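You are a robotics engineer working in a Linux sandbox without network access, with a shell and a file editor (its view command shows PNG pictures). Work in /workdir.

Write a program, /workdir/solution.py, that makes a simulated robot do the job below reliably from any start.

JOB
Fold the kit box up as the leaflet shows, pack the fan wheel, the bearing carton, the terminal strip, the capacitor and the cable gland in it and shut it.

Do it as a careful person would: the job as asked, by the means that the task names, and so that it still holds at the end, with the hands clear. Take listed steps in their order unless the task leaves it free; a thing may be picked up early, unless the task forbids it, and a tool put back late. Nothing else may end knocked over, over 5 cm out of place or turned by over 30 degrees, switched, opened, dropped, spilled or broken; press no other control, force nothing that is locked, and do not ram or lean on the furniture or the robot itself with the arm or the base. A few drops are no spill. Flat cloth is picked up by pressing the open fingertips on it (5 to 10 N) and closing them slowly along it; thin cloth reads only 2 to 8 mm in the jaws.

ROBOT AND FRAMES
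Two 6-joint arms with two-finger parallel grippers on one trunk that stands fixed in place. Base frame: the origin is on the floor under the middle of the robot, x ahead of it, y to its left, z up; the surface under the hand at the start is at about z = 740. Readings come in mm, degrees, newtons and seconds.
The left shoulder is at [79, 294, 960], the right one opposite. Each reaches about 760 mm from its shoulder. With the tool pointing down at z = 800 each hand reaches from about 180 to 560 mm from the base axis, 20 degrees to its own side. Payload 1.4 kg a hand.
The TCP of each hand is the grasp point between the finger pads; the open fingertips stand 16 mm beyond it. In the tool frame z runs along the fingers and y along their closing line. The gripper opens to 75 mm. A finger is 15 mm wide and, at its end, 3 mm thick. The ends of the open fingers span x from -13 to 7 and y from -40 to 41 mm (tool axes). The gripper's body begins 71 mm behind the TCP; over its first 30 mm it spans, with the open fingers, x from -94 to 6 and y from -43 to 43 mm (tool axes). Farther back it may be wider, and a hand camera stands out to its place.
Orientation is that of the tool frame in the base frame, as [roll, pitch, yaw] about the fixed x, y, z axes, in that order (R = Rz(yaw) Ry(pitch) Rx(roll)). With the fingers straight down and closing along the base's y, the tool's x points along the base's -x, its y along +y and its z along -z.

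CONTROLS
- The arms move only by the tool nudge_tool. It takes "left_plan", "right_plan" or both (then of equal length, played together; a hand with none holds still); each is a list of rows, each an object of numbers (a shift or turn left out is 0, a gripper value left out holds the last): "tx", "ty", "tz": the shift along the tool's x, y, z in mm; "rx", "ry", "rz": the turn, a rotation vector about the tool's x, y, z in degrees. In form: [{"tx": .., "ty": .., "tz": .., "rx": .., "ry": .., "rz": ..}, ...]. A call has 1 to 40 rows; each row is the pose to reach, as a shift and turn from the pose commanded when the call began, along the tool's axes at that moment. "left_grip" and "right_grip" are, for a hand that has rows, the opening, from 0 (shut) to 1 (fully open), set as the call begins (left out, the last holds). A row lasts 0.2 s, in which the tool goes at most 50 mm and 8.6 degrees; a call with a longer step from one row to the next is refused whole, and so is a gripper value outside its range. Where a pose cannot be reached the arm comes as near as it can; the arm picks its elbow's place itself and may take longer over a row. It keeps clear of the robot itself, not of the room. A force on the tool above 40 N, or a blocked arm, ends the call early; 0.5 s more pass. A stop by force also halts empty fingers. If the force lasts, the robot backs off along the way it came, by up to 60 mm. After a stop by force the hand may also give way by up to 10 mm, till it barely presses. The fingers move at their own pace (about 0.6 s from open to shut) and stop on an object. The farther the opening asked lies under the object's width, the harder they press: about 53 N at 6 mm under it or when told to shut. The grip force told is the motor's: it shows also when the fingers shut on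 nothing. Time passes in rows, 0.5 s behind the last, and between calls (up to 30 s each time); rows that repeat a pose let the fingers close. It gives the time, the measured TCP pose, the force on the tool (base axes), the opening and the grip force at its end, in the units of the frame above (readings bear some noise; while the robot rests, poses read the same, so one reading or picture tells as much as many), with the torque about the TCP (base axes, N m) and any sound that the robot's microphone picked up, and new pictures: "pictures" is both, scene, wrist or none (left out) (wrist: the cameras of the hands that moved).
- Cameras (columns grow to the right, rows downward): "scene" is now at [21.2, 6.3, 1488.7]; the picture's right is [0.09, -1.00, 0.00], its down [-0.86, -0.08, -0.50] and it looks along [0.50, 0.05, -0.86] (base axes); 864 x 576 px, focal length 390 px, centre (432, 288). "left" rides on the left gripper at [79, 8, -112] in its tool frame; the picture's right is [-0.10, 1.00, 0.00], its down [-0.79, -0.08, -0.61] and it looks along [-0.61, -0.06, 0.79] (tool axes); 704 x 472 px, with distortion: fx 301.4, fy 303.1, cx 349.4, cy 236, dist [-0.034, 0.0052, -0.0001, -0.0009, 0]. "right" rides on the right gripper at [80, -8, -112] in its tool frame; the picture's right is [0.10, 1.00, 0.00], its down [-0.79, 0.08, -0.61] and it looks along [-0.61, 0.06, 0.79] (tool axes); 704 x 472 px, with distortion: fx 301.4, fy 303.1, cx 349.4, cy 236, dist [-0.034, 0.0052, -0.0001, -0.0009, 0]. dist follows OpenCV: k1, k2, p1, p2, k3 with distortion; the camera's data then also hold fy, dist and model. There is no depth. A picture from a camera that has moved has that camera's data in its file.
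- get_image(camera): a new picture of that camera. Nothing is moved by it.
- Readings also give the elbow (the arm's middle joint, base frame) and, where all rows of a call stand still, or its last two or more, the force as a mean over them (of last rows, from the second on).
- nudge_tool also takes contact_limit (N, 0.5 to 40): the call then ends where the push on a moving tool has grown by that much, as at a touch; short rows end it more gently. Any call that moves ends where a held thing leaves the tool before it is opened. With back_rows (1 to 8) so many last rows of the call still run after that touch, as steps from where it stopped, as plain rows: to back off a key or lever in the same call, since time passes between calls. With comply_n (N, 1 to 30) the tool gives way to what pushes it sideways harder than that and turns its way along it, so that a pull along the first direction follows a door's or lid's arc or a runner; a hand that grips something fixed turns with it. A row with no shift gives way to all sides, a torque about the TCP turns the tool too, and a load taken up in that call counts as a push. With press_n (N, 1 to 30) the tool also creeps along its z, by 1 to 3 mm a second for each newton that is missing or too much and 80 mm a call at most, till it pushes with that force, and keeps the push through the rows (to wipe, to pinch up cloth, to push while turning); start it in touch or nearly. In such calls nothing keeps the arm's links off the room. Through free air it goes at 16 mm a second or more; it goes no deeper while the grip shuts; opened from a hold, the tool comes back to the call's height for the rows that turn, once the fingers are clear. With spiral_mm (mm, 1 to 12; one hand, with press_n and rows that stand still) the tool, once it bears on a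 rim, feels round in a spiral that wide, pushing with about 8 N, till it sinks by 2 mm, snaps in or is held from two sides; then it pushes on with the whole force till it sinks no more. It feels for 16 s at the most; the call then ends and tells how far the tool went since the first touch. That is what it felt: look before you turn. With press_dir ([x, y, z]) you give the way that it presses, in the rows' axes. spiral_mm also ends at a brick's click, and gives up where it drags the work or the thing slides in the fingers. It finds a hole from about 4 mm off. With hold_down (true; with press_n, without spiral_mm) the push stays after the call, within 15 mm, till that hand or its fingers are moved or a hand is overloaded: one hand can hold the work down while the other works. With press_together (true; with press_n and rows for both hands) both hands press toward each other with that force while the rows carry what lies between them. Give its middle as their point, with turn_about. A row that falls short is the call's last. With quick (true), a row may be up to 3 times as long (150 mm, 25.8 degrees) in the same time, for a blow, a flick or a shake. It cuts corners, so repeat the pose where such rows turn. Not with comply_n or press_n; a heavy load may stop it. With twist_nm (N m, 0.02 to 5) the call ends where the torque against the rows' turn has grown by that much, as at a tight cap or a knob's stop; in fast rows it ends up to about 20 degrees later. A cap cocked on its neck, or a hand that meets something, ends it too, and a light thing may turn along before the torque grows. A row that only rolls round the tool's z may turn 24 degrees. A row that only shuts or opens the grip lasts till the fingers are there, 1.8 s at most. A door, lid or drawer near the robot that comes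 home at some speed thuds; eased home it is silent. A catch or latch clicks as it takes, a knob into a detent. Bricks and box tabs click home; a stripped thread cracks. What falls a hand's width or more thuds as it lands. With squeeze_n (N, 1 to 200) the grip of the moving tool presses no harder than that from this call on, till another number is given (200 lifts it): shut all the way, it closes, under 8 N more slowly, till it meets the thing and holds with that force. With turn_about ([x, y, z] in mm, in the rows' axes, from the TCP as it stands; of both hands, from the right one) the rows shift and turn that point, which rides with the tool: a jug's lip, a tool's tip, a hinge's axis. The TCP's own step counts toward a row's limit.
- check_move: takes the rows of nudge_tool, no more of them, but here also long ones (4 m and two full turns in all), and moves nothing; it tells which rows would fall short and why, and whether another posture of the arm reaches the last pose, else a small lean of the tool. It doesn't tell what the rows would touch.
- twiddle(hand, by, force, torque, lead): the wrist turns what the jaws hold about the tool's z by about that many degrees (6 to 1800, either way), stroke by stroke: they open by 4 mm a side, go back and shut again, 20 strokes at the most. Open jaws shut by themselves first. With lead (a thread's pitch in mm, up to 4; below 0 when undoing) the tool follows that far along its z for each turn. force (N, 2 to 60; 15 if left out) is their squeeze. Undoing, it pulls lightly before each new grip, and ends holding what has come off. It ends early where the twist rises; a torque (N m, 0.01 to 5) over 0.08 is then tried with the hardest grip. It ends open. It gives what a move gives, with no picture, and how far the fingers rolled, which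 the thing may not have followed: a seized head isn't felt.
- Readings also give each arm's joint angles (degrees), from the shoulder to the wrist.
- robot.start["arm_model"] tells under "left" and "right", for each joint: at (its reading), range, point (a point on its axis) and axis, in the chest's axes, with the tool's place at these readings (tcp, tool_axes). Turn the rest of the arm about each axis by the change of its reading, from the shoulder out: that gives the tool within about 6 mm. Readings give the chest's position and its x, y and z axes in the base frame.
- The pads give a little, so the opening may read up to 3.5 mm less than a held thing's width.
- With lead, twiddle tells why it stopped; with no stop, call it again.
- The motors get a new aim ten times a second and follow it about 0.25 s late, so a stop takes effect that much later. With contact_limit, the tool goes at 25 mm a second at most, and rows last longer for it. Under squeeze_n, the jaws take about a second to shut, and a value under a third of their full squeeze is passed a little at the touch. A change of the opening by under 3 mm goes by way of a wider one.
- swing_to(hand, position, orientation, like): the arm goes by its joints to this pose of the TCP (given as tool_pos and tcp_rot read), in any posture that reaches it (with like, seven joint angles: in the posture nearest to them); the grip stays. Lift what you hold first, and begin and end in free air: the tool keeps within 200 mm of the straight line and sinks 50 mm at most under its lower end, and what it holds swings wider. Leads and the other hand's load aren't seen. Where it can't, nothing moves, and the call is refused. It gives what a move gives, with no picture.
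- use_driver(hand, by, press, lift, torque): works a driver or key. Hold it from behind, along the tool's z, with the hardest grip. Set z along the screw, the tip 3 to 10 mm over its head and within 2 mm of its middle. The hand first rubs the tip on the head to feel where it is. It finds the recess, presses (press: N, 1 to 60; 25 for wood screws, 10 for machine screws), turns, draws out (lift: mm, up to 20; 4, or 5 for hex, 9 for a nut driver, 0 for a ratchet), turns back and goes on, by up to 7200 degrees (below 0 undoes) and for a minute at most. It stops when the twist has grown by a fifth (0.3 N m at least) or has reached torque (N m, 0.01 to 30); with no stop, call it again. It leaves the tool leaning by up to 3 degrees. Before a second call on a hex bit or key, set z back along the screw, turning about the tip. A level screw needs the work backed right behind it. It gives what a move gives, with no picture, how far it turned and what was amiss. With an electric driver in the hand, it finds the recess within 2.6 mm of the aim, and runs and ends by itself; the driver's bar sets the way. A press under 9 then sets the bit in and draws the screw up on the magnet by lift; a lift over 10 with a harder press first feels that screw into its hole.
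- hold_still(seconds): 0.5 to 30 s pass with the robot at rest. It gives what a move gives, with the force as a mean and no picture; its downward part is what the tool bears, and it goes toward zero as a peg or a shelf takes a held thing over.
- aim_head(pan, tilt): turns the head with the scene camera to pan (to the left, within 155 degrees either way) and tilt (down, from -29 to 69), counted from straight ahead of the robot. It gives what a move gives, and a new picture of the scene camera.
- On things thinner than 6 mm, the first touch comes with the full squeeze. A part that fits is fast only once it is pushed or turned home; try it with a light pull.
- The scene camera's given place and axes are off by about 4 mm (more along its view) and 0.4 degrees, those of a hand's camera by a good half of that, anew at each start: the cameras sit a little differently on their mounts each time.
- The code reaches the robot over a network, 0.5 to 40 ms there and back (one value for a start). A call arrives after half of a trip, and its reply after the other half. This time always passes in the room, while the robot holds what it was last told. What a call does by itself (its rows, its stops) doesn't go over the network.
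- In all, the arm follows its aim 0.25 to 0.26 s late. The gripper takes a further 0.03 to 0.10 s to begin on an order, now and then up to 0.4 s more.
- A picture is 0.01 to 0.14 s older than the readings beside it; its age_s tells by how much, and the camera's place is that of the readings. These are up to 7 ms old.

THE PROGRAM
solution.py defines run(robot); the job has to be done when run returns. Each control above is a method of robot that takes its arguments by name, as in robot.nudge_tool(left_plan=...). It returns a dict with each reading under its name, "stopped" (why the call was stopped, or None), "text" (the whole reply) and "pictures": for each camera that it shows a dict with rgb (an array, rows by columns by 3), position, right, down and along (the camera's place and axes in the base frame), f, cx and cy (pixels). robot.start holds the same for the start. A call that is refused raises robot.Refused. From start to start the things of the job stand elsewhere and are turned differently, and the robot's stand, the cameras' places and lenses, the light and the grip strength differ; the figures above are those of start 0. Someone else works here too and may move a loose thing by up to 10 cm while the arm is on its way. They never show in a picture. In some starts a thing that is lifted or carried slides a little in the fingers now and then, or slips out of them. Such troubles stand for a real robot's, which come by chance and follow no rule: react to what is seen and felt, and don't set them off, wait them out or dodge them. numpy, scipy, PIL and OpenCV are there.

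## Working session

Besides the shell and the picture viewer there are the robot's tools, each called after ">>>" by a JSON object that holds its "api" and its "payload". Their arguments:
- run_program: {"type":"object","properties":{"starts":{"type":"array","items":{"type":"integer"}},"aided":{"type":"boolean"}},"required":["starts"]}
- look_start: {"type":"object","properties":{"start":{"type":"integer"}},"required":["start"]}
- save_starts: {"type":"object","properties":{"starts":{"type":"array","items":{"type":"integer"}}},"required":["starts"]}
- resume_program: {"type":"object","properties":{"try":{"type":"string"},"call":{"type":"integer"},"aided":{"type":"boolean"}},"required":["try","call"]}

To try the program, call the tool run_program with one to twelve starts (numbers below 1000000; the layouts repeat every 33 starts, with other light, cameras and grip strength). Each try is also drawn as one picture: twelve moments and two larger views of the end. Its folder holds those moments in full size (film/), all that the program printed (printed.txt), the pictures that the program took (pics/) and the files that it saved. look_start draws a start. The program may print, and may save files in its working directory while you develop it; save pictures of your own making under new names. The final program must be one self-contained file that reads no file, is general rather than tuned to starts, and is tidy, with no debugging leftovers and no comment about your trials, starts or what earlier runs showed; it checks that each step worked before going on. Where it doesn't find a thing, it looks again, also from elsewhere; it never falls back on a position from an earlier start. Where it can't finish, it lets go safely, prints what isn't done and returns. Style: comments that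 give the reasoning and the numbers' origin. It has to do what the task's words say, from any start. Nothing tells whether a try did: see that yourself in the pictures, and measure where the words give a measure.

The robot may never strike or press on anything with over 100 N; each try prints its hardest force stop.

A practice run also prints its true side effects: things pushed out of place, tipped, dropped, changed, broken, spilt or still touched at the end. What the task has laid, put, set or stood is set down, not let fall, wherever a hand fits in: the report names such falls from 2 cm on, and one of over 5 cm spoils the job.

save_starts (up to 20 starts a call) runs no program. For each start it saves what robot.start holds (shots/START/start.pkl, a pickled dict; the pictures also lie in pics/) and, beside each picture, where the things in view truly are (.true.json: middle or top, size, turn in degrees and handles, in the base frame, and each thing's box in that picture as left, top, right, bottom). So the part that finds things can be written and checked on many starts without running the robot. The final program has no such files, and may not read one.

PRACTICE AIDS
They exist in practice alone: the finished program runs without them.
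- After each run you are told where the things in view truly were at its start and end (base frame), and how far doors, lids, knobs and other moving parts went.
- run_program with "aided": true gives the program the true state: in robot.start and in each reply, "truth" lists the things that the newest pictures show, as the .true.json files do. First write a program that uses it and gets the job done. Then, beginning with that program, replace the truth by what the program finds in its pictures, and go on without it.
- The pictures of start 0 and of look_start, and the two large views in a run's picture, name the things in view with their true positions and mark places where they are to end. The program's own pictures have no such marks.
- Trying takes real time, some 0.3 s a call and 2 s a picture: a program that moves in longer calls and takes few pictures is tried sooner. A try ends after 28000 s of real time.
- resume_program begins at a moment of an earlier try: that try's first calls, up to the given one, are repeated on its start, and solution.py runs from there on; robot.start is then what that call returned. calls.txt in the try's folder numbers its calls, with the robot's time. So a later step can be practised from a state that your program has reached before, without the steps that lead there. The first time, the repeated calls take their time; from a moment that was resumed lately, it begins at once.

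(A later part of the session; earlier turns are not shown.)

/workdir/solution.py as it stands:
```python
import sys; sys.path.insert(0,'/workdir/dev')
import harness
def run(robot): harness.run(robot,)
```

```bash
cd /workdir; ls; ls src dev; wc -l src/*.py; cat dev/go.sh dev/mk.sh; cat dev/harness.py
```

```text
dev
pics
runs
shots
solution.py
src
start0
dev:
__pycache__
blank_mean.npy
blank_med.png
cal24.pkl
cal3.pkl
calfit1.py
calfit2.py
calres13.pkl
calres2.pkl
calres24.pkl
calres29.pkl
calres8.pkl
feas.py
fing.py
flatfit.py
geom.py
go.sh
harness.py
kin.py
kit.py
lg.py
lidk.py
mk.sh
mont.py
pin.py
rect.py
rig.py
s2.py
s3.py
s4.py
s5.py
steps.py
steps_f.py
steps_old.py
survey.py
t.py
top.py
tp.py
util.py
v.py
vt.py

src:
a_geom.py
b_box.py
c_view.py
d_arm.py
e_calib.py
f_parts.py
g_folds.py
j_job.py
   97 src/a_geom.py
  110 src/b_box.py
  239 src/c_view.py
  283 src/d_arm.py
  122 src/e_calib.py
  125 src/f_parts.py
  242 src/g_folds.py
  320 src/j_job.py
 1538 total
#!/bin/sh
# go.sh "kwargs": writes the dev solution
sh /workdir/dev/mk.sh; python -m pyflakes /workdir/dev/kit.py 2>/dev/null
printf "import sys; sys.path.insert(0,'/workdir/dev')\nimport harness\ndef run(robot): harness.run(robot,$1)\n" > /workdir/solution.py
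#!/bin/sh
cat /workdir/src/[a-z]_*.py > /workdir/dev/kit.py
"""dev harness: logging, truth comparison, resume"""
import sys,os,glob,pickle,time,traceback,warnings; sys.path.insert(0,'/workdir/dev'); warnings.filterwarnings('ignore')
import numpy as np, kit
from kit import *
np.set_printoptions(precision=1,suppress=True,linewidth=200)
AB={c:''.join(w[0] for w in c.split()) for c in CREASES}; TN={'left lid wing':'left wing','right lid wing':'right wing','lid flap':'flap'}
def fmt(b): return '(%.0f,%.0f,%.0f) '%(b['x'],b['y'],wrap(b['heading']))+' '.join('%s=%.0f'%(AB[c],b[c]) for c in CREASES if abs(b[c])>2)
def tru(T):
    o={}
    for t in T or []:
        n=t['name'][8:]
        if t['name']=='kit box': o.update(x=t['centre'][0],y=t['centre'][1],heading=t['yaw']+90)
        elif 'now' in t: o[TN.get(n,n)]=t['now']
    return o
class Spy:
    def __init__(s,robot,n): s.r=robot; s.n=n; s.start=robot.start; s.Refused=robot.Refused; s.job=None; s.truth=None; s.film=False; s.log=open('log.txt','w',buffering=1)
    def __getattr__(s,k):
        def f(**a):
            if s.film and k=='nudge_tool': a['pictures']='both' if a.get('pictures') else 'scene'
            s.n+=1; r=getattr(s.r,k)(**a); j=s.job; line='%d %s'%(s.n,k[:5])
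            for c,p in (r.get('pictures') or {}).items():
                pickle.dump(dict(p,truth=r.get('truth'),err=j.rig.camera_error,box=j.box and j.box.values),open(f'p{s.n:03d}_{c}.pkl','wb'))
                if c=='scene': s.truth=r.get('truth')
            if 'left_tool_pos' in r:
                j.rig.readings.update(r); fr=sys._getframe(1); names=[]
                while fr and len(names)<1:
                    if fr.f_code.co_name not in('call','move','go','swing','reach','rise','park','look','wait','<lambda>') : names.append('%s:%d'%(fr.f_code.co_name,fr.f_lineno))
                    fr=fr.f_back
                line+=' '+names[0]
                for h in j.rig.hands.values():
                    if h.name+'_plan' in a:
                        n=h.now; line+=' |%s aim%s got%s rot%s F%s jaw%.1f'%(h.name[0],h.aim.frame[:3,3].round().astype(int),n[:3,3],turn_of(n@inverse(h.aim.frame)).round().astype(int),(-np.array(h.reading('ft_force'))@j.rig.frame[:3,:3]).round().astype(int),h.jaw)
                if s.film and r.get('truth'): line+=' '+' '.join('%s=%.0f'%(AB.get(k,k[0]),v) for k,v in tru(r['truth']).items() if abs(v)>2)
            extra=[l[:220] for l in r['text'].split('\n') if l.split(':')[0] not in r or 'sound' in l or 'out of reach' in l]
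            if r.get('stopped'): extra.append('STOP '+r['stopped'])
            s.log.write(' '.join(line.split()+extra).replace('[ ','[')+'\n')
            return r
        return f
def run(robot,resume=None,stop=None,film=(),patch=None):
    """resume=(run,call) or {start-key:(run,call)}"""
    first=0
    if resume:
        first,job=pickle.load(open(glob.glob('/workdir/runs/%s*/job%d.pkl'%resume)[0],'rb')); spy=Spy(robot,resume[1]); job.rig.robot=spy; job.rig.readings.update(robot.start)
    else: spy=Spy(robot,0); job=Job(spy)
    spy.job=job; ob=Job.observe
    def observe(self,*a,**k):
        ob(self,*a,**k); T=tru(spy.truth); e=Edges(self.box,self.view).agreement()
        spy.log.write('  OBS %s ag%.2f  ERR %s\n'%(fmt(self.box),np.nanmean(e),' '.join('%s%+.0f'%(AB.get(k,k[0]),wrap(self.box[k]-v) if k=='heading' else self.box[k]-v) for k,v in T.items() if k in POSE or abs(self.box[k]-v)>3.5)))
    Job.observe=observe
    if patch: patch(job)
    out=[]
    for i,(name,step,*args) in list(enumerate(job.steps()))[first:]:
        job.rig.robot=None; v=job.view; job.view=None; keep=job.rig.readings.pop('pictures',None); pickle.dump((i,job),open(f'job{spy.n}.pkl','wb')); job.rig.robot=spy; job.view=v
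        if stop and stop in name: break
        if job.view is None and i: job.view=job.rig.look() 
        spy.film=any(f in name for f in film); n0=spy.n; t=time.time(); c=time.process_time(); spy.log.write('== %d %s\n'%(n0,name))
        try: step(*args)
        except Exception as e:
            print('FAILED',name,'@%d'%n0,'call',spy.n,repr(e) if isinstance(e,Trouble) else traceback.format_exc()[-700:]); break
        finally: spy.log.write('   took %d calls %.0fs cpu %.0fs\n'%(spy.n-n0,time.time()-t,time.process_time()-c))
    print('end',job.box and fmt(job.box))
```

```bash
cd /workdir; cat src/a_geom.py src/b_box.py
```

```text
"""Fold the kit box as the leaflet shows, pack the five parts and shut the lid.

Units are mm, degrees and newtons.  The box frame has its origin on the table under the middle of
the box's floor; u points to the lid, v to the left of that, z up.
"""
import cv2
import numpy as np
from scipy.ndimage import binary_fill_holes, map_coordinates
from scipy.optimize import least_squares
from scipy.spatial.transform import Rotation
from scipy.stats.qmc import Halton

TABLE_Z = 740.0
HANDS = ("left", "right")
SIDE = {"left": 1, "right": -1}
OTHER = {"left": "right", "right": "left"}
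U, V, UP = np.eye(3)


class Trouble(Exception):
    """A step did not work, and trying it again did not help."""


# ---------------------------------------------------------------------------------- geometry

def sin(angle):
    return np.sin(np.radians(angle))


def cos(angle):
    return np.cos(np.radians(angle))


def bearing(x, y):
    return np.degrees(np.arctan2(y, x))


def wrap(angle):
    return (angle + 180) % 360 - 180


def unit(vector):
    return np.asarray(vector, float) / (np.linalg.norm(vector) + 1e-9)


def rotation(vector):
    """Matrix of a rotation vector in degrees."""
    return cv2.Rodrigues(np.radians(np.asarray(vector, float)))[0]


def turn_of(matrix):
    """Rotation vector in degrees of a matrix or a pose."""
    return np.degrees(cv2.Rodrigues(matrix[:3, :3].copy())[0].ravel())


def pose(matrix=np.eye(3), place=(0, 0, 0)):
    result = np.eye(4)
    result[:3, :3], result[:3, 3] = matrix, place
    return result


def small_pose(six):
    """Pose from a shift and a rotation vector."""
    return pose(rotation(six[3:]), six[:3])


def six_of(frame):
    return np.r_[frame[:3, 3], turn_of(frame)]


def inverse(frame):
    return pose(frame[:3, :3].T, -frame[:3, :3].T @ frame[:3, 3])


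def apply(frame, points):
    return np.asarray(points, float) @ frame[:3, :3].T + frame[:3, 3]


def about(point, vector):
    """Rotation about an axis through a point."""
    matrix = rotation(vector)
    return pose(matrix, point - matrix @ np.asarray(point, float))


def shifted(frame, shift):
    return pose(frame[:3, :3], frame[:3, 3] + shift)


def between(start, end, share):
    turn = rotation(share * turn_of(inverse(start) @ end))
    return pose(start[:3, :3] @ turn, start[:3, 3] + share * (end - start)[:3, 3])


def on_table(x, y, heading):
    return pose(rotation(heading * UP), [x, y, TABLE_Z])


# ---------------------------------------------------------------------------------- the box

CARD = 3.0                                  # the card's thickness; the creases lie halfway up
BACK, SIDEWAYS = 66.5, 111.5                # the creases round the floor, in u and v
WALL, LID = 45.2, 122.9                     # from crease to crease


class Panel:
    """One stiff piece of the flat blank: its crease, its cut edges and the piece it hangs on."""

    def __init__(self, parent, crease, cuts, corners=()):
        self.parent = parent
        points = np.array([*crease, *corners, *(p for line in cuts for p in line)], float)
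        self.outline = cv2.convexHull(points.astype("float32"))[:, 0].astype(float)
        middle = self.outline.mean(0)
        self.normals = np.array([self.outward(a, b, middle)[:2] for a, b in
                                 zip(self.outline, np.roll(self.outline, -1, 0))])
        self.reach = (self.normals * self.outline).sum(1)
        self.pivot = np.r_[points[0], CARD / 2]
        self.axis = np.cross(UP, self.outward(points[0], points[1], middle))
        # Marks to look for, 5 mm apart: place, direction out of the panel, cut edge or crease.
        self.marks = []
        for line in cuts + [crease] * (parent is not None):
            for a, b in zip(np.array(line, float), np.array(line[1:], float)):
                count = int(np.linalg.norm(b - a) / 5)
                for share in (np.arange(count) + 0.5) / max(count, 1):
                    self.marks.append([*(a + share * (b - a)), CARD / 2,
                                       *self.outward(a, b, middle), line is not crease])

    @staticmethod
    def outward(a, b, middle):
        normal = unit([b[1] - a[1], a[0] - b[0], 0])
        return normal * np.sign(normal[:2] @ (a - middle))


def blank_panels():
    """The blank as measured in pictures of it lying flat, parents first."""
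    def across(u, v):
        return [(u, -v), (u, v)]

    def ends(*line):
        return [list(line), [(u, -v) for u, v in line]]

    tabbed = [(-118.5, 108.8), (-162.2, 106.5), (-162.2, 79), (-165.3, 77), (-165.3, 47),
              (-162.2, 45), (-162.2, 0)]
    panels = {
        "floor": Panel(None, across(BACK, SIDEWAYS), [], across(-BACK, SIDEWAYS)),
        "front wall": Panel("floor", across(-BACK, 111.5), ends((-BACK, 111.5), (-111.6, 111.5))),
        "wall top": Panel("front wall", across(-111.6, 108), [], across(-118.5, 108)),
        "inner wall": Panel("wall top", across(-118.5, 108.8), ends(*tabbed)),
        "back wall": Panel("floor", across(BACK, 111.5), ends((BACK, 111.5), (111.7, 111.5))),
        "lid": Panel("back wall", across(111.7, 107), [], across(234.6, 107)),
        "flap": Panel("lid", across(234.6, 102.5),
                      ends((234.6, 102.5), (271.3, 90.4), (271.3, 0))),
    }
    for hand, s in SIDE.items():
        side = hand + " side"
        panels[side] = Panel("floor", [(-63.2, s * SIDEWAYS), (63.2, s * SIDEWAYS)],
                             [[(-63.2, s * 156.5), (63.2, s * 156.5)]])
        for name, root, corner, end in ((" front ear", -63.2, -104, -123.5),
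                                        (" back ear", 63.2, 97, 115)):
            cut = [(root, s * 115), (end, s * 115), (end, s * 145), (corner, s * 155),
                   (root, s * 155)]
            panels[hand + name] = Panel(side, [cut[0], cut[-1]], [cut])
        cut = [(u, s * v) for u, v in ((117, 107), (121, 120), (135, 133), (157, 145), (214, 145),
                                       (227.3, 107))]
        panels[hand + " wing"] = Panel("lid", [cut[0], cut[-1]], [cut])
    return panels


PANELS = blank_panels()
CREASES = list(PANELS)[1:]
MARKS = np.array([mark for panel in PANELS.values() for mark in panel.marks])
OWNER = np.array([i for i, panel in enumerate(PANELS.values()) for _ in panel.marks])


class Box:
    """Where the box stands (x, y, heading of u) and how far each crease is folded."""

    KEYS = ["x", "y", "heading"] + CREASES

    def __init__(self, values=None):
        self.values = {**dict.fromkeys(self.KEYS, 0.0), **(values or {})}

    def __getitem__(self, key):
        return self.values[key]

    def but(self, changes):
        return Box({**self.values, **changes})

    def at(self, x, y, heading):
        return self.but({"x": x, "y": y, "heading": heading})

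    @property
    def frame(self):
        return on_table(self["x"], self["y"], self["heading"])

    def panel_frames(self):
        """For each panel, what takes it from the flat blank to its place in the base frame."""
        frames = {"floor": self.frame}
        for name in CREASES:
            panel = PANELS[name]
            frames[name] = frames[panel.parent] @ about(panel.pivot, panel.axis * self[name])
        return np.array(list(frames.values()))

    def outlines(self):
        return [apply(frame, np.c_[panel.outline, np.full(len(panel.outline), CARD / 2)])
                for frame, panel in zip(self.panel_frames(), PANELS.values())]
```

```bash
cd /workdir; cat src/d_arm.py
```

```text
# ---------------------------------------------------------------------------------- the arms

FINGERTIPS = pose(place=(0, 0, 16))         # the program's tool frame, seen from the TCP
JAW = 75.0
JOINTS = [0, 1, 3, 4, 5, 6]                 # the third of the seven readings never moves
STIFFNESS = np.array([80, 80, 80, 10, 10, 10.0])    # N m / rad, from presses on the table
ELBOW_UP = np.array([20, 20, 90, 70, 90, 0.0])      # where the search for joint angles begins


class Aim:
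    """Where the fingertips are to be, and the force and torque (N mm) they are to exert there."""

    def __init__(self, frame, force=(0, 0, 0), torque=(0, 0, 0)):
        self.frame, self.load = frame, np.array([force, torque], float)

    def moved(self, motion):
        return Aim(motion @ self.frame, *self.load @ motion[:3, :3].T)

    def pushing(self, force):
        return Aim(self.frame, force)

    def raised(self, height):
        return Aim(shifted(self.frame, height * UP))

    def at_height(self, height):
        return self.raised(height - self.frame[2, 3])

    def towards(self, other, share):
        return Aim(between(self.frame, other.frame, share),
                   *(self.load + share * (other.load - self.load)))


def pointing(place, fingers, camera_side, force=(0, 0, 0), torque=(0, 0, 0)):
    """Aim with the fingers along one direction and the hand's camera towards another."""
    z = unit(fingers)
    x = unit(camera_side - z * (z @ camera_side))
    return Aim(pose(np.c_[x, np.cross(z, x), z], place), force, torque)


class Arm:
    """The robot's own model of an arm, and how the real arm differs from it.

    The errors are: six joint zeros, the sag of four joints under the hand's weight, the arm's
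    foot as the scene camera would place it, and the seat of the hand's camera.
    """

    USUAL = np.r_[np.zeros(6), 0.1, 0, 0.45, 0.45, 0, 0, 0, 0, -0.3, np.zeros(7)]
    SPREAD = np.r_[1, 1, 1, 2.5, 2.5, 2.5, 0.1, 0.1, 0.2, 0.2,
                   20, 20, 10, 0.3, 0.3, 0.8, 3, 3, 3, 0.3, 0.3, 0.3]

    def __init__(self, model, chest):
        self.zero, self.limits = np.array(model["at"])[JOINTS], np.array(model["range"])[JOINTS]
        self.points = np.array(model["point"])[JOINTS] + chest
        self.axes = np.array([unit(axis) for axis in np.array(model["axis"])[JOINTS]])
        self.twists = np.zeros((6, 4, 4))
        self.twists[:, :3, :3] = np.cross(np.eye(3), self.axes[:, None])
        self.twists[:, :3, 3] = np.cross(self.points, self.axes)
        axes = Rotation.from_matrix(np.transpose(model["tool_axes"])).as_matrix()
        self.tool = pose(axes, np.add(model["tcp"], chest)) @ FINGERTIPS
        self.errors = self.USUAL.copy()

    def forward(self, angles):
        """The fingertips' pose as the robot reckons it, and the joints' points and axes."""
        turn = (angles - self.zero)[:, None, None]
        links = np.eye(4) + sin(turn) * self.twists + (1 - cos(turn)) * self.twists @ self.twists
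        for i in range(1, 6):
            links[i] = links[i - 1] @ links[i]
        points = np.einsum("nij,nj->ni", links[:, :3, :3], self.points) + links[:, :3, 3]
        return links[5] @ self.tool, points, np.einsum("nij,nj->ni", links[:, :3, :3], self.axes)

    def true_pose(self, angles, errors=None):
        errors = self.errors if errors is None else errors
        frame, points, axes = self.forward(angles)
        weight_at = apply(frame, [0, 0, -106])
        lever = -np.cross(axes, weight_at - points)[1:5, 2] / 100
        bent = angles + errors[:6] + np.r_[0, errors[6:10] * lever, 0]
        foot = about([420, 0, TABLE_Z], errors[13:16])
        return shifted(foot, errors[10:13]) @ self.forward(bent)[0]

    def solve(self, goal, angles=ELBOW_UP, true=True):
        """Joint readings at which the fingertips are at the goal, and by how much they miss."""
        for _ in range(30):
            frame, points, axes = self.forward(angles)
            reached = self.true_pose(angles) if true else frame
            miss = np.r_[(goal - reached)[:3, 3], 3.5 * turn_of(goal @ inverse(reached))]
            if np.linalg.norm(miss) < 0.1:
                break
            slopes = np.c_[np.radians(np.cross(axes, frame[:3, 3] - points)), 3.5 * axes].T
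            step = np.linalg.solve(slopes.T @ slopes + 0.02 * np.eye(6), slopes.T @ miss)
            angles = np.clip(angles + step * min(1, 30 / abs(step).max()), *self.limits.T)
        return angles, np.linalg.norm(miss)

    def room(self, goal):
        """Degrees left to the nearest joint limit or the stretched elbow; below 0 out of reach."""
        angles, miss = self.solve(goal)
        if miss > 1:
            return -miss
        return min((angles - self.limits[:, 0]).min(), (self.limits[:, 1] - angles).min(),
                   angles[2] - 20)

    def yielding(self, angles, load):
        """How far each joint's command must lie ahead for the fingertips to exert a load."""
        frame, points, axes = self.forward(angles)
        torques = np.cross(axes, frame[:3, 3] - points) @ load[0] + axes @ load[1]
        return np.degrees(torques / 1000 / STIFFNESS)


class Hand:
    """One hand.  Its aims are given in the rig's work frame, which is mostly that of the box."""

    def __init__(self, rig, name, start):
        self.rig, self.name, self.side = rig, name, SIDE[name]
        self.arm = Arm(start["arm_model"][name], start["chest position"])
        self.mount = inverse(self.read_pose) @ camera_pose(start["pictures"][name])
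        self.resync()

    def reading(self, key):
        return self.rig.readings[f"{self.name}_{key}"]

    @property
    def other(self):
        return self.rig.hands[OTHER[self.name]]

    @property
    def jaw(self):
        return self.reading("grip_width")

    @property
    def read_pose(self):
        matrix = Rotation.from_euler("xyz", self.reading("tcp_rot"), degrees=True).as_matrix()
        return pose(matrix, self.reading("tool_pos")) @ FINGERTIPS

    @property
    def angles(self):
        """The joint readings, made finer with the pose reading."""
        return self.arm.solve(self.read_pose, np.array(self.reading("joint angles"))[JOINTS],
                              true=False)[0]

    @property
    def now(self):
        """Where the fingertips truly are, in the work frame."""
        return inverse(self.rig.frame) @ self.arm.true_pose(self.angles)

    @property
    def aim(self):
        return self.goal.moved(inverse(self.rig.frame))

    def camera(self, angles, errors=None):
        errors = self.arm.errors if errors is None else errors
        return self.arm.true_pose(angles, errors) @ small_pose(errors[16:]) @ self.mount

    def resync(self):
        """Takes the arm as it stands for what was commanded."""
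        self.posture, self.command = self.angles, self.read_pose
        self.goal = Aim(self.arm.true_pose(self.posture))

    def next_command(self, goal):
        """The pose to command so that the arm comes to rest at a goal in the base frame."""
        posture, miss = self.arm.solve(goal.frame, self.posture)
        if miss > 25:
            raise Trouble(f"the {self.name} hand cannot reach")
        self.posture, self.goal = posture, goal
        ahead = posture + self.arm.yielding(posture, goal.load)
        return self.arm.forward(np.clip(ahead, *(self.arm.limits + [1, -1]).T))[0]

    def go(self, *aims, **options):
        self.rig.move({self: aims}, **options)

    def swing(self, aim):
        """Goes to an aim by the joints, through free air."""
        goal = Aim(self.rig.frame @ aim.frame)
        posture, miss = self.arm.solve(goal.frame)
        if miss > 25:
            raise Trouble(f"the {self.name} hand cannot reach")
        command = self.arm.forward(np.clip(posture, *(self.arm.limits + [1, -1]).T))[0]
        tcp = command @ inverse(FINGERTIPS)
        self.rig.call("swing_to", hand=self.name, position=tcp[:3, 3].tolist(),
                      orientation=Rotation.from_matrix(tcp[:3, :3]).as_euler("xyz", True).tolist(),
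                      like=np.insert(posture, 2, 0).tolist())
        self.goal, self.posture, self.command = goal, posture, command

    def reach(self, aim, height, **options):
        """Swings to a height above an aim and comes straight down to it."""
        self.swing(aim.at_height(height))
        self.go(aim.pushing((0, 0, 0)), speed=150, **options)

    def rise(self, height=95):
        """Takes the load off and goes straight up."""
        self.go(Aim(self.aim.frame), speed=60, push=8)
        self.go(self.aim.at_height(height), speed=150)

    def towards_shoulder(self, place):
        """The level direction from a point of the work frame to the arm's shoulder."""
        shoulder = apply(inverse(self.rig.frame), self.arm.points[0])
        return unit(np.r_[shoulder[:2] - place[:2], 0])

    @property
    def outward(self):
        """The axis of the work frame that points most nearly to this hand's own side."""
        own = self.side * self.rig.frame[1, :3]
        return np.round(own / abs(own).max() * 0.5001)

    def park(self):
        """To its own side, out of the scene camera's way."""
        aim = pointing([300, 480 * self.side, 964], -UP, -U)
        if np.linalg.norm(self.goal.frame - aim.frame) > 1:
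            self.swing(aim.moved(inverse(self.rig.frame)))

    def look(self):
        self.rig.call("nudge_tool", pictures="wrist", **{f"{self.name}_plan": [{}]})
        return View(self.rig.readings["pictures"][self.name], self.camera(self.angles))


class Rig:
    """The robot, its latest readings and its two hands."""

    def __init__(self, robot):
        self.robot, self.readings, self.frame = robot, dict(robot.start), np.eye(4)
        self.hands = {name: Hand(self, name, robot.start) for name in HANDS}
        self.left, self.right = self.hands.values()
        self.camera_error = np.eye(4)

    def call(self, control, **arguments):
        try:
            reply = getattr(self.robot, control)(**arguments)
        except self.robot.Refused as refusal:
            raise Trouble(f"{control} was refused: {refusal}") from None
        self.readings.update(reply)
        short = [key for key in reply if "out of reach" in key]
        if reply.get("stopped") or short:
            for hand in self.hands.values():
                if f"{hand.name}_plan" in arguments or arguments.get("hand") == hand.name:
                    hand.resync()
            raise Trouble(reply.get("stopped") or short[0])

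    def move(self, paths, speed=40, turn=5, push=3, grip=None, squeeze=None):
        """Takes the hands through their aims, in step with each other.

        A row goes as far as `speed` (mm/s) allows, turns by `turn` degrees and changes the force
        by `push` newtons at the most.  `grip` is an opening in mm for the first hand.
        """
        legs = max(map(len, paths.values()))
        paths = {hand: [hand.goal] + [aims[min(i, len(aims) - 1)].moved(self.frame)
                                      for i in range(legs)] for hand, aims in paths.items()}
        commands = {hand: [hand.command] for hand in paths}
        for leg in range(legs):
            count = 1
            for a, b in (path[leg:leg + 2] for path in paths.values()):
                count = max(count, np.linalg.norm((b.frame - a.frame)[:3, 3]) / (0.2 * speed),
                            np.linalg.norm(turn_of(inverse(a.frame) @ b.frame)) / turn,
                            np.linalg.norm((b.load - a.load) * [[1], [0.012]]) / push)
            for share in np.linspace(0, 1, int(np.ceil(count - 1e-6)) + 1)[1:]:
                self.add_rows(commands, {hand: hand.next_command(path[leg].towards(path[leg + 1], share))
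                                         for hand, path in paths.items()})
        options = {} if squeeze is None else {"squeeze_n": squeeze}
        if grip is not None:
            options[f"{next(iter(paths)).name}_grip"] = grip / JAW
        for first in range(1, len(next(iter(commands.values()))), 40):
            for hand, poses in commands.items():
                begin, poses = FINGERTIPS @ inverse(hand.command), poses[first:first + 40]
                options[f"{hand.name}_plan"] = [
                    dict(zip(("tx", "ty", "tz", "rx", "ry", "rz"),
                             six_of(begin @ frame @ inverse(FINGERTIPS)).tolist())) for frame in poses]
                hand.command = poses[-1]
            self.call("nudge_tool", **options)

    @staticmethod
    def add_rows(commands, ends):
        """Adds one row for each hand, or more where one would pass the robot's 50 mm or 8.6 degrees."""
        steps = [six_of(inverse(commands[hand][-1]) @ end) for hand, end in ends.items()]
        count = 1 + int(max(max(np.linalg.norm(s[:3]) / 46, np.linalg.norm(s[3:]) / 8.4)
                            for s in steps))
        for hand, end in ends.items():
            commands[hand] += [between(commands[hand][-1], end, (i + 1) / count) for i in range(count)]

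    def wait(self, seconds):
        self.call("hold_still", seconds=seconds)

    def look(self):
        self.call("get_image", camera="scene")
        picture = self.readings["pictures"]["scene"]
        return View(picture, camera_pose(picture) @ self.camera_error)
```

```bash
cd /workdir; cat src/g_folds.py
```

```text
# ---------------------------------------------------------------------------------- folding
# All aims are in the box frame.  A crease springs back to about half the angle that it was bent
# to (0.6 of it from 140 degrees on), so each is bent far beyond where it is to stay, and held
# there for some seconds.  The forces include 2 N for the friction in the joints.

class Across:
    """Aims in the upright plane across a crease, with the fingers closing in that plane.

    `out` is the distance outward from the crease.  With a `lean` above 0 the fingers point
    outward, and so the hand lies inward.
    """

    def __init__(self, hand, point, outward):
        self.hand, self.point, self.outward = hand, np.r_[point[:2], 0.0], np.array(outward, float)
        along = np.cross(self.outward, UP)
        self.camera_side = along * np.sign(along @ hand.towards_shoulder(self.point))

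    def closing(self, lean):
        return self.outward * cos(lean) + UP * sin(lean)

    def aim(self, out, z, lean=0, push=(0, 0), jaw=0, bearer=1):
        """Puts the outer finger there (the inner one for a jaw below 0), pushing outward and up.

        `bearer` tells where the push acts: 1 at this finger, -1 at the other, 0 between them.
        """
        half = self.closing(lean) * jaw / 2
        force = push[0] * self.outward + push[1] * UP
        return pointing(self.point + out * self.outward + z * UP - half,
                        self.outward * sin(lean) - UP * cos(lean), self.camera_side,
                        force, np.cross(bearer * half, force))

    def under(self, angle, radius, lean, force):
        """Pushes square on the underside of a panel that stands at an angle."""
        return self.aim(radius * cos(angle) + CARD * sin(angle),
                        CARD / 2 + radius * sin(angle) - CARD * cos(angle), lean,
                        (-force * sin(angle), force * cos(angle)))

    @property
    def lean(self):
        fingers = self.hand.now[:3, 2]
        return bearing(-fingers[2], fingers @ self.outward)

    @property
    def outer_finger(self):
        """How far out the outer fingertip is."""
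        tip = self.hand.now[:3, 3] + self.closing(self.lean) * self.hand.jaw / 2
        return (tip - self.point) @ self.outward


def hold_down(hand, place, force, jaw, lean=28):
    """Presses the fingertips on flat card, leaning to the hand's own side to leave the other room."""
    aim = pointing([*place, CARD], -hand.outward * sin(lean) - UP * cos(lean), hand.outward)
    hand.reach(aim.raised(9), 90, grip=jaw)
    hand.go(aim.pushing(-2 * UP), aim.pushing(force), speed=25)


def slide_box(hand, route):
    """Slides the empty box along a route of poses under two fingertips pressed on its floor.

    The fingers grip card better (0.65) than the card grips the table (0.42).
    """
    moves = [inverse(route[0].frame) @ box.frame for box in route]
    halfway = moves[len(moves) // 2]
    facing = hand.towards_shoulder(halfway[:3, 3]) @ halfway[:3, :3]
    press, aims = 14, []
    for move, following in zip(moves, moves[1:] + moves[-1:]):
        side, place = move[:3, :3] @ facing, move[:3, 3] + CARD * UP
        # Leaning about the line of the fingertips keeps both down and lengthens the reach.
        lean = 18 * side @ hand.towards_shoulder(place)
        drag = (following - moves[max(len(aims) - 1, 0)])[:3, 3]
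        drag = 0.42 * press * drag / max(np.linalg.norm(drag), 8)
        aims.append(pointing(place, -side * sin(lean) - UP * cos(lean), side, drag - press * UP))
    hand.reach(aims[0].raised(9), 90, grip=60)
    hand.go(aims[0].pushing(-2 * UP), aims[0].pushing(-press * UP), speed=25)
    hand.go(*aims, speed=70, turn=6)
    hand.go(Aim(hand.now), push=8)
    hand.rise()


def start_side(plane):
    """Gives a flat side wall its first bend, so that a fingertip gets under it.

    One finger presses the floor down while the other catches the wall's cut edge; squeezing and
    rolling the hand about the pressing finger then lifts that edge.
    """
    hand, tilt = plane.hand, 0

    def press(out, lean, force, bearer, inward, jaw=JAW):
        return plane.aim(out, CARD, lean + tilt, (-inward, -force), -jaw, bearer)

    hand.go(plane.aim(52, 12, -7, jaw=JAW), speed=150, grip=JAW)
    hand.go(plane.aim(52, 0, -7, (0, -2), JAW), plane.aim(44, 0, -7, (-4, -2), JAW), speed=15)
    # The edge as it is felt is surer than as it was seen.
    plane.point += plane.outward * np.clip(plane.outer_finger - 42.2, -6, 6)
    inner = plane.outer_finger - JAW
    hand.go(press(inner, -2, 6, -0.2, 4), press(inner, -2, 25, 0, 4), speed=25, push=4)
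    tilt = plane.lean + 2
    hand.go(press(inner, -2, 25, 0.5, 6), grip=0, squeeze=8)
    hand.go(press(inner, -2, 25, 0.6, 6), press(inner, -2, 25, 1, 6), press(inner, 1, 25, 1, 6),
            turn=2, grip=0, squeeze=17)
    hand.go(press(inner, 19, 25, 1, 5, 71), turn=2, grip=0, squeeze=22)
    caught = plane.outer_finger > 20
    hand.rig.wait(2)
    hand.go(press(inner, 19, 4, 1, 0, 71), push=8, grip=JAW, squeeze=200)
    hand.go(plane.aim(15, 35, 10), plane.aim(50, 35, -10), speed=120, turn=8)
    return caught


def fold_side(hand, angle):
    """Folds up the side wall on this hand's side, which now stands at `angle`."""
    plane = Across(hand, SIDEWAYS * hand.outward, hand.outward)
    hand.swing(plane.aim(14, 80))
    hold_down(hand.other, (15, -70 * hand.side), 3 * hand.outward - 20 * UP, 52)
    for _ in range(4):
        if angle < 8 and not start_side(plane):
            continue
        hand.go(plane.aim(60, 55 if angle > 8 else 35, -10), plane.aim(56, 12, -27),
                speed=100, turn=8, grip=0)
        hand.go(plane.aim(52, 1, -27, (0, -1.5)), speed=15)
        hand.go(plane.aim(43, 1, -27, (-3, -1)), plane.aim(42, 1, -27, (-6.5, -1)),
                plane.aim(38, 12, -27, (-7, 2)), plane.under(50, 34, -25, 5.5), speed=30)
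        if plane.outer_finger > 12:             # else the finger has slipped over the wall
            break
        hand.go(plane.aim(20, 45, -10), plane.aim(52, 45, -10), speed=100)
        angle = 0
    else:
        raise Trouble("the side wall's edge slips off the finger")
    hand.go(*(plane.under(a, radius, -15, force) for a, radius, force in (
        (75, 31, 5), (90, 31, 5), (105, 31, 5.5), (120, 28, 6), (135, 26, 7.5), (153, 26, 13))))
    hand.rig.wait(10)
    hand.go(plane.under(120, 31, -15, 3), plane.under(100, 31, -15, 1), plane.aim(25, 35, -15),
            plane.aim(25, 90, -5), speed=80)
    hand.other.rise()


def straighten_side(hand, angle):
    """Pushes a side wall that has sagged outward a little past upright."""
    plane = Across(hand, SIDEWAYS * hand.outward, hand.outward)
    hand.reach(plane.aim(22 + 45 * cos(angle), 32, -10), 90, grip=0)
    hand.go(plane.aim(6, 32, -10, (-0.5, 0)), plane.aim(0, 32, -10, (-1.5, 0)), speed=80)
    hand.rig.wait(2)
    hand.go(plane.aim(30, 32, -10), plane.aim(30, 90, -10), speed=120)


def fold_ear(hand, end):
    """Sweeps an ear (`end`: -1 front, 1 back) round its upright crease with the shut fingers."""
    def normal(angle):
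        return np.array([-end * sin(angle), -hand.side * cos(angle), 0])

    def aim(angle, force=0, radius=33):
        turned = max(angle, 0)
        place = (np.array([end * 63.2, hand.side * SIDEWAYS, 14]) + radius * normal(angle - 90)
                 - normal(angle) * (6.5 if end > 0 else 4.5))
        # The fingers turn with the ear as far as the wrist allows.
        camera_side = normal(45 + 0.7 * turned if end > 0 else turned + 90)
        home = hand.towards_shoulder(place)
        off = bearing(home @ camera_side, np.cross(home, camera_side)[2])
        camera_side = rotation(np.clip(off, -108, 108) * UP) @ home
        # Leaning back lets the tip push, and not the wedge above it on the ear's top edge.
        lean = np.interp(turned, [0, 70], [15, 4] if end > 0 else [27, 13])
        return pointing(place, normal(turned) * sin(lean) - UP * cos(lean), camera_side,
                        force * normal(angle))

    top = 137 if end > 0 else 146               # where the fingers meet the side wall
    hand.reach(aim(-35, radius=40), 85, grip=0)
    hand.go(*(aim(a, np.interp(a, [-15, 10], [0, 1.6])) for a in np.linspace(-30, top, 15)),
            speed=60, turn=8)
    hand.rig.wait(5)
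    hand.go(*(aim(a, np.interp(a, [100, top], [0, 1.6])) for a in np.linspace(top, 70, 7)[1:]),
            aim(70).at_height(90), speed=100, turn=8)


def tip_over_wall(holder, end):
    """Gives the front (`end` -1) or back wall (1) its first bend.

    These are too long to be pinched up.  One hand holds the wall flat on the table, and the other
    takes the tray by a side wall and tips it up over that crease.
    """
    hand, top = holder.other, 45
    near = V * np.sign(hand.towards_shoulder(np.zeros(3))[1])
    grasp = np.array([-25.0 * end, 0, 20])
    plane = Across(hand, grasp + SIDEWAYS * near, near)
    plane.camera_side = hand.outward

    def pinch(z=20):
        return plane.aim(1, z).moved(about(grasp, -32 * end * V))

    def tipped(angle, force):
        aim = pinch().moved(about([end * BACK, 0, CARD / 2], end * angle * V))
        return aim.pushing(force * np.array([end * sin(angle + 12), 0, cos(angle + 12)]))

    hand.swing(pinch(95))
    hand.go(pinch(), speed=120, grip=35)
    hold_down(holder, (83 * end, -15 * near[1]), -23 * UP, 0, lean=35)
    hand.go(pinch(), grip=0, squeeze=200)
    hand.go(tipped(5, 2), *(tipped(a, 4) for a in np.linspace(15, top, 5)), speed=80)
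    hand.rig.wait(3)
    hand.go(*(tipped(a, 2) for a in np.linspace(top, 0.6 * top, 3)), speed=80)
    holder.go(Aim(holder.aim.frame), push=8)
    holder.go(holder.aim.moved(pose(place=50 * holder.outward + 100 * UP)), speed=150)
    hand.go(*(tipped(a, 0) for a in np.linspace(0.5 * top, 0, 4)), speed=80)
    hand.go(pinch(), grip=30)
    hand.go(pinch(100), speed=150)


def roll_front(hand):
    """Lifts the front wall, rolls it over the ears and pinches it till its tabs are in the slots."""
    plane, jaw = Across(hand, (-BACK, 0), -U), 48

    def rolling(angle, radius=33, force=9):
        """The inner finger on the inner wall, which is `angle` on from the upright front wall."""
        middle, last = 88 + angle / 2, 88 + angle
        out = WALL * cos(88) + 6.9 * cos(middle) + radius * cos(last) + 1.5 * sin(last)
        z = 1.5 + WALL * sin(88) + 6.9 * sin(middle) + radius * sin(last) - 1.5 * cos(last)
        push = last + min(0, 0.3 * (60 - angle))
        return plane.aim(out + 3 * max(0, cos(angle)), z, 0,
                         (-force * sin(push), force * cos(push)), -jaw)

    hand.swing(plane.aim(110, 90, -12))
    hold_down(hand.other, (40, 0), [-2, 0, -23], 12, lean=32)
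    hand.go(plane.aim(110, 22, -12), speed=150, grip=0)
    hand.go(plane.aim(92, 24, -12, (-2, 0)), plane.aim(82, 40, -12, (-5, 2)),
            plane.aim(63, 62, -8, (-5, 1)), plane.aim(37, 79, 0, (-4.5, 0)))
    # The outer finger now keeps the front wall upright, and the inner one rolls the rest over.
    hand.go(plane.aim(13, 81, 0, (-4.5, -1), -jaw), rolling(15, force=5), rolling(25, force=8),
            grip=jaw)
    hand.go(rolling(45), rolling(65), rolling(90), rolling(110), rolling(128, 36),
            plane.aim(-27, 18, 0, (4, -8), -jaw), plane.aim(-25, 11, 0, (6, -8), -jaw))
    hand.go(plane.aim(-4, 11, 0, (0, -2)), speed=60, grip=0, squeeze=200)
    hand.rig.wait(1)
    locked = hand.jaw < 11.5                    # 8.7 mm with the tabs in, 14.6 with them short
    hand.go(plane.aim(-4, 12), grip=35)
    hand.other.rise()
    hand.other.park()
    hand.go(plane.aim(-3.5, 75), speed=120)
    if not locked:
        raise Trouble("the front wall's tabs are not in their slots")
    # A press on top seats the tabs.
    hand.go(plane.aim(-3.5, 58), grip=0, speed=80)
    hand.go(plane.aim(-3.5, 48, 0, (0, -2)), plane.aim(-3.5, 48, 0, (0, -13)), speed=25)
    hand.rise()
```

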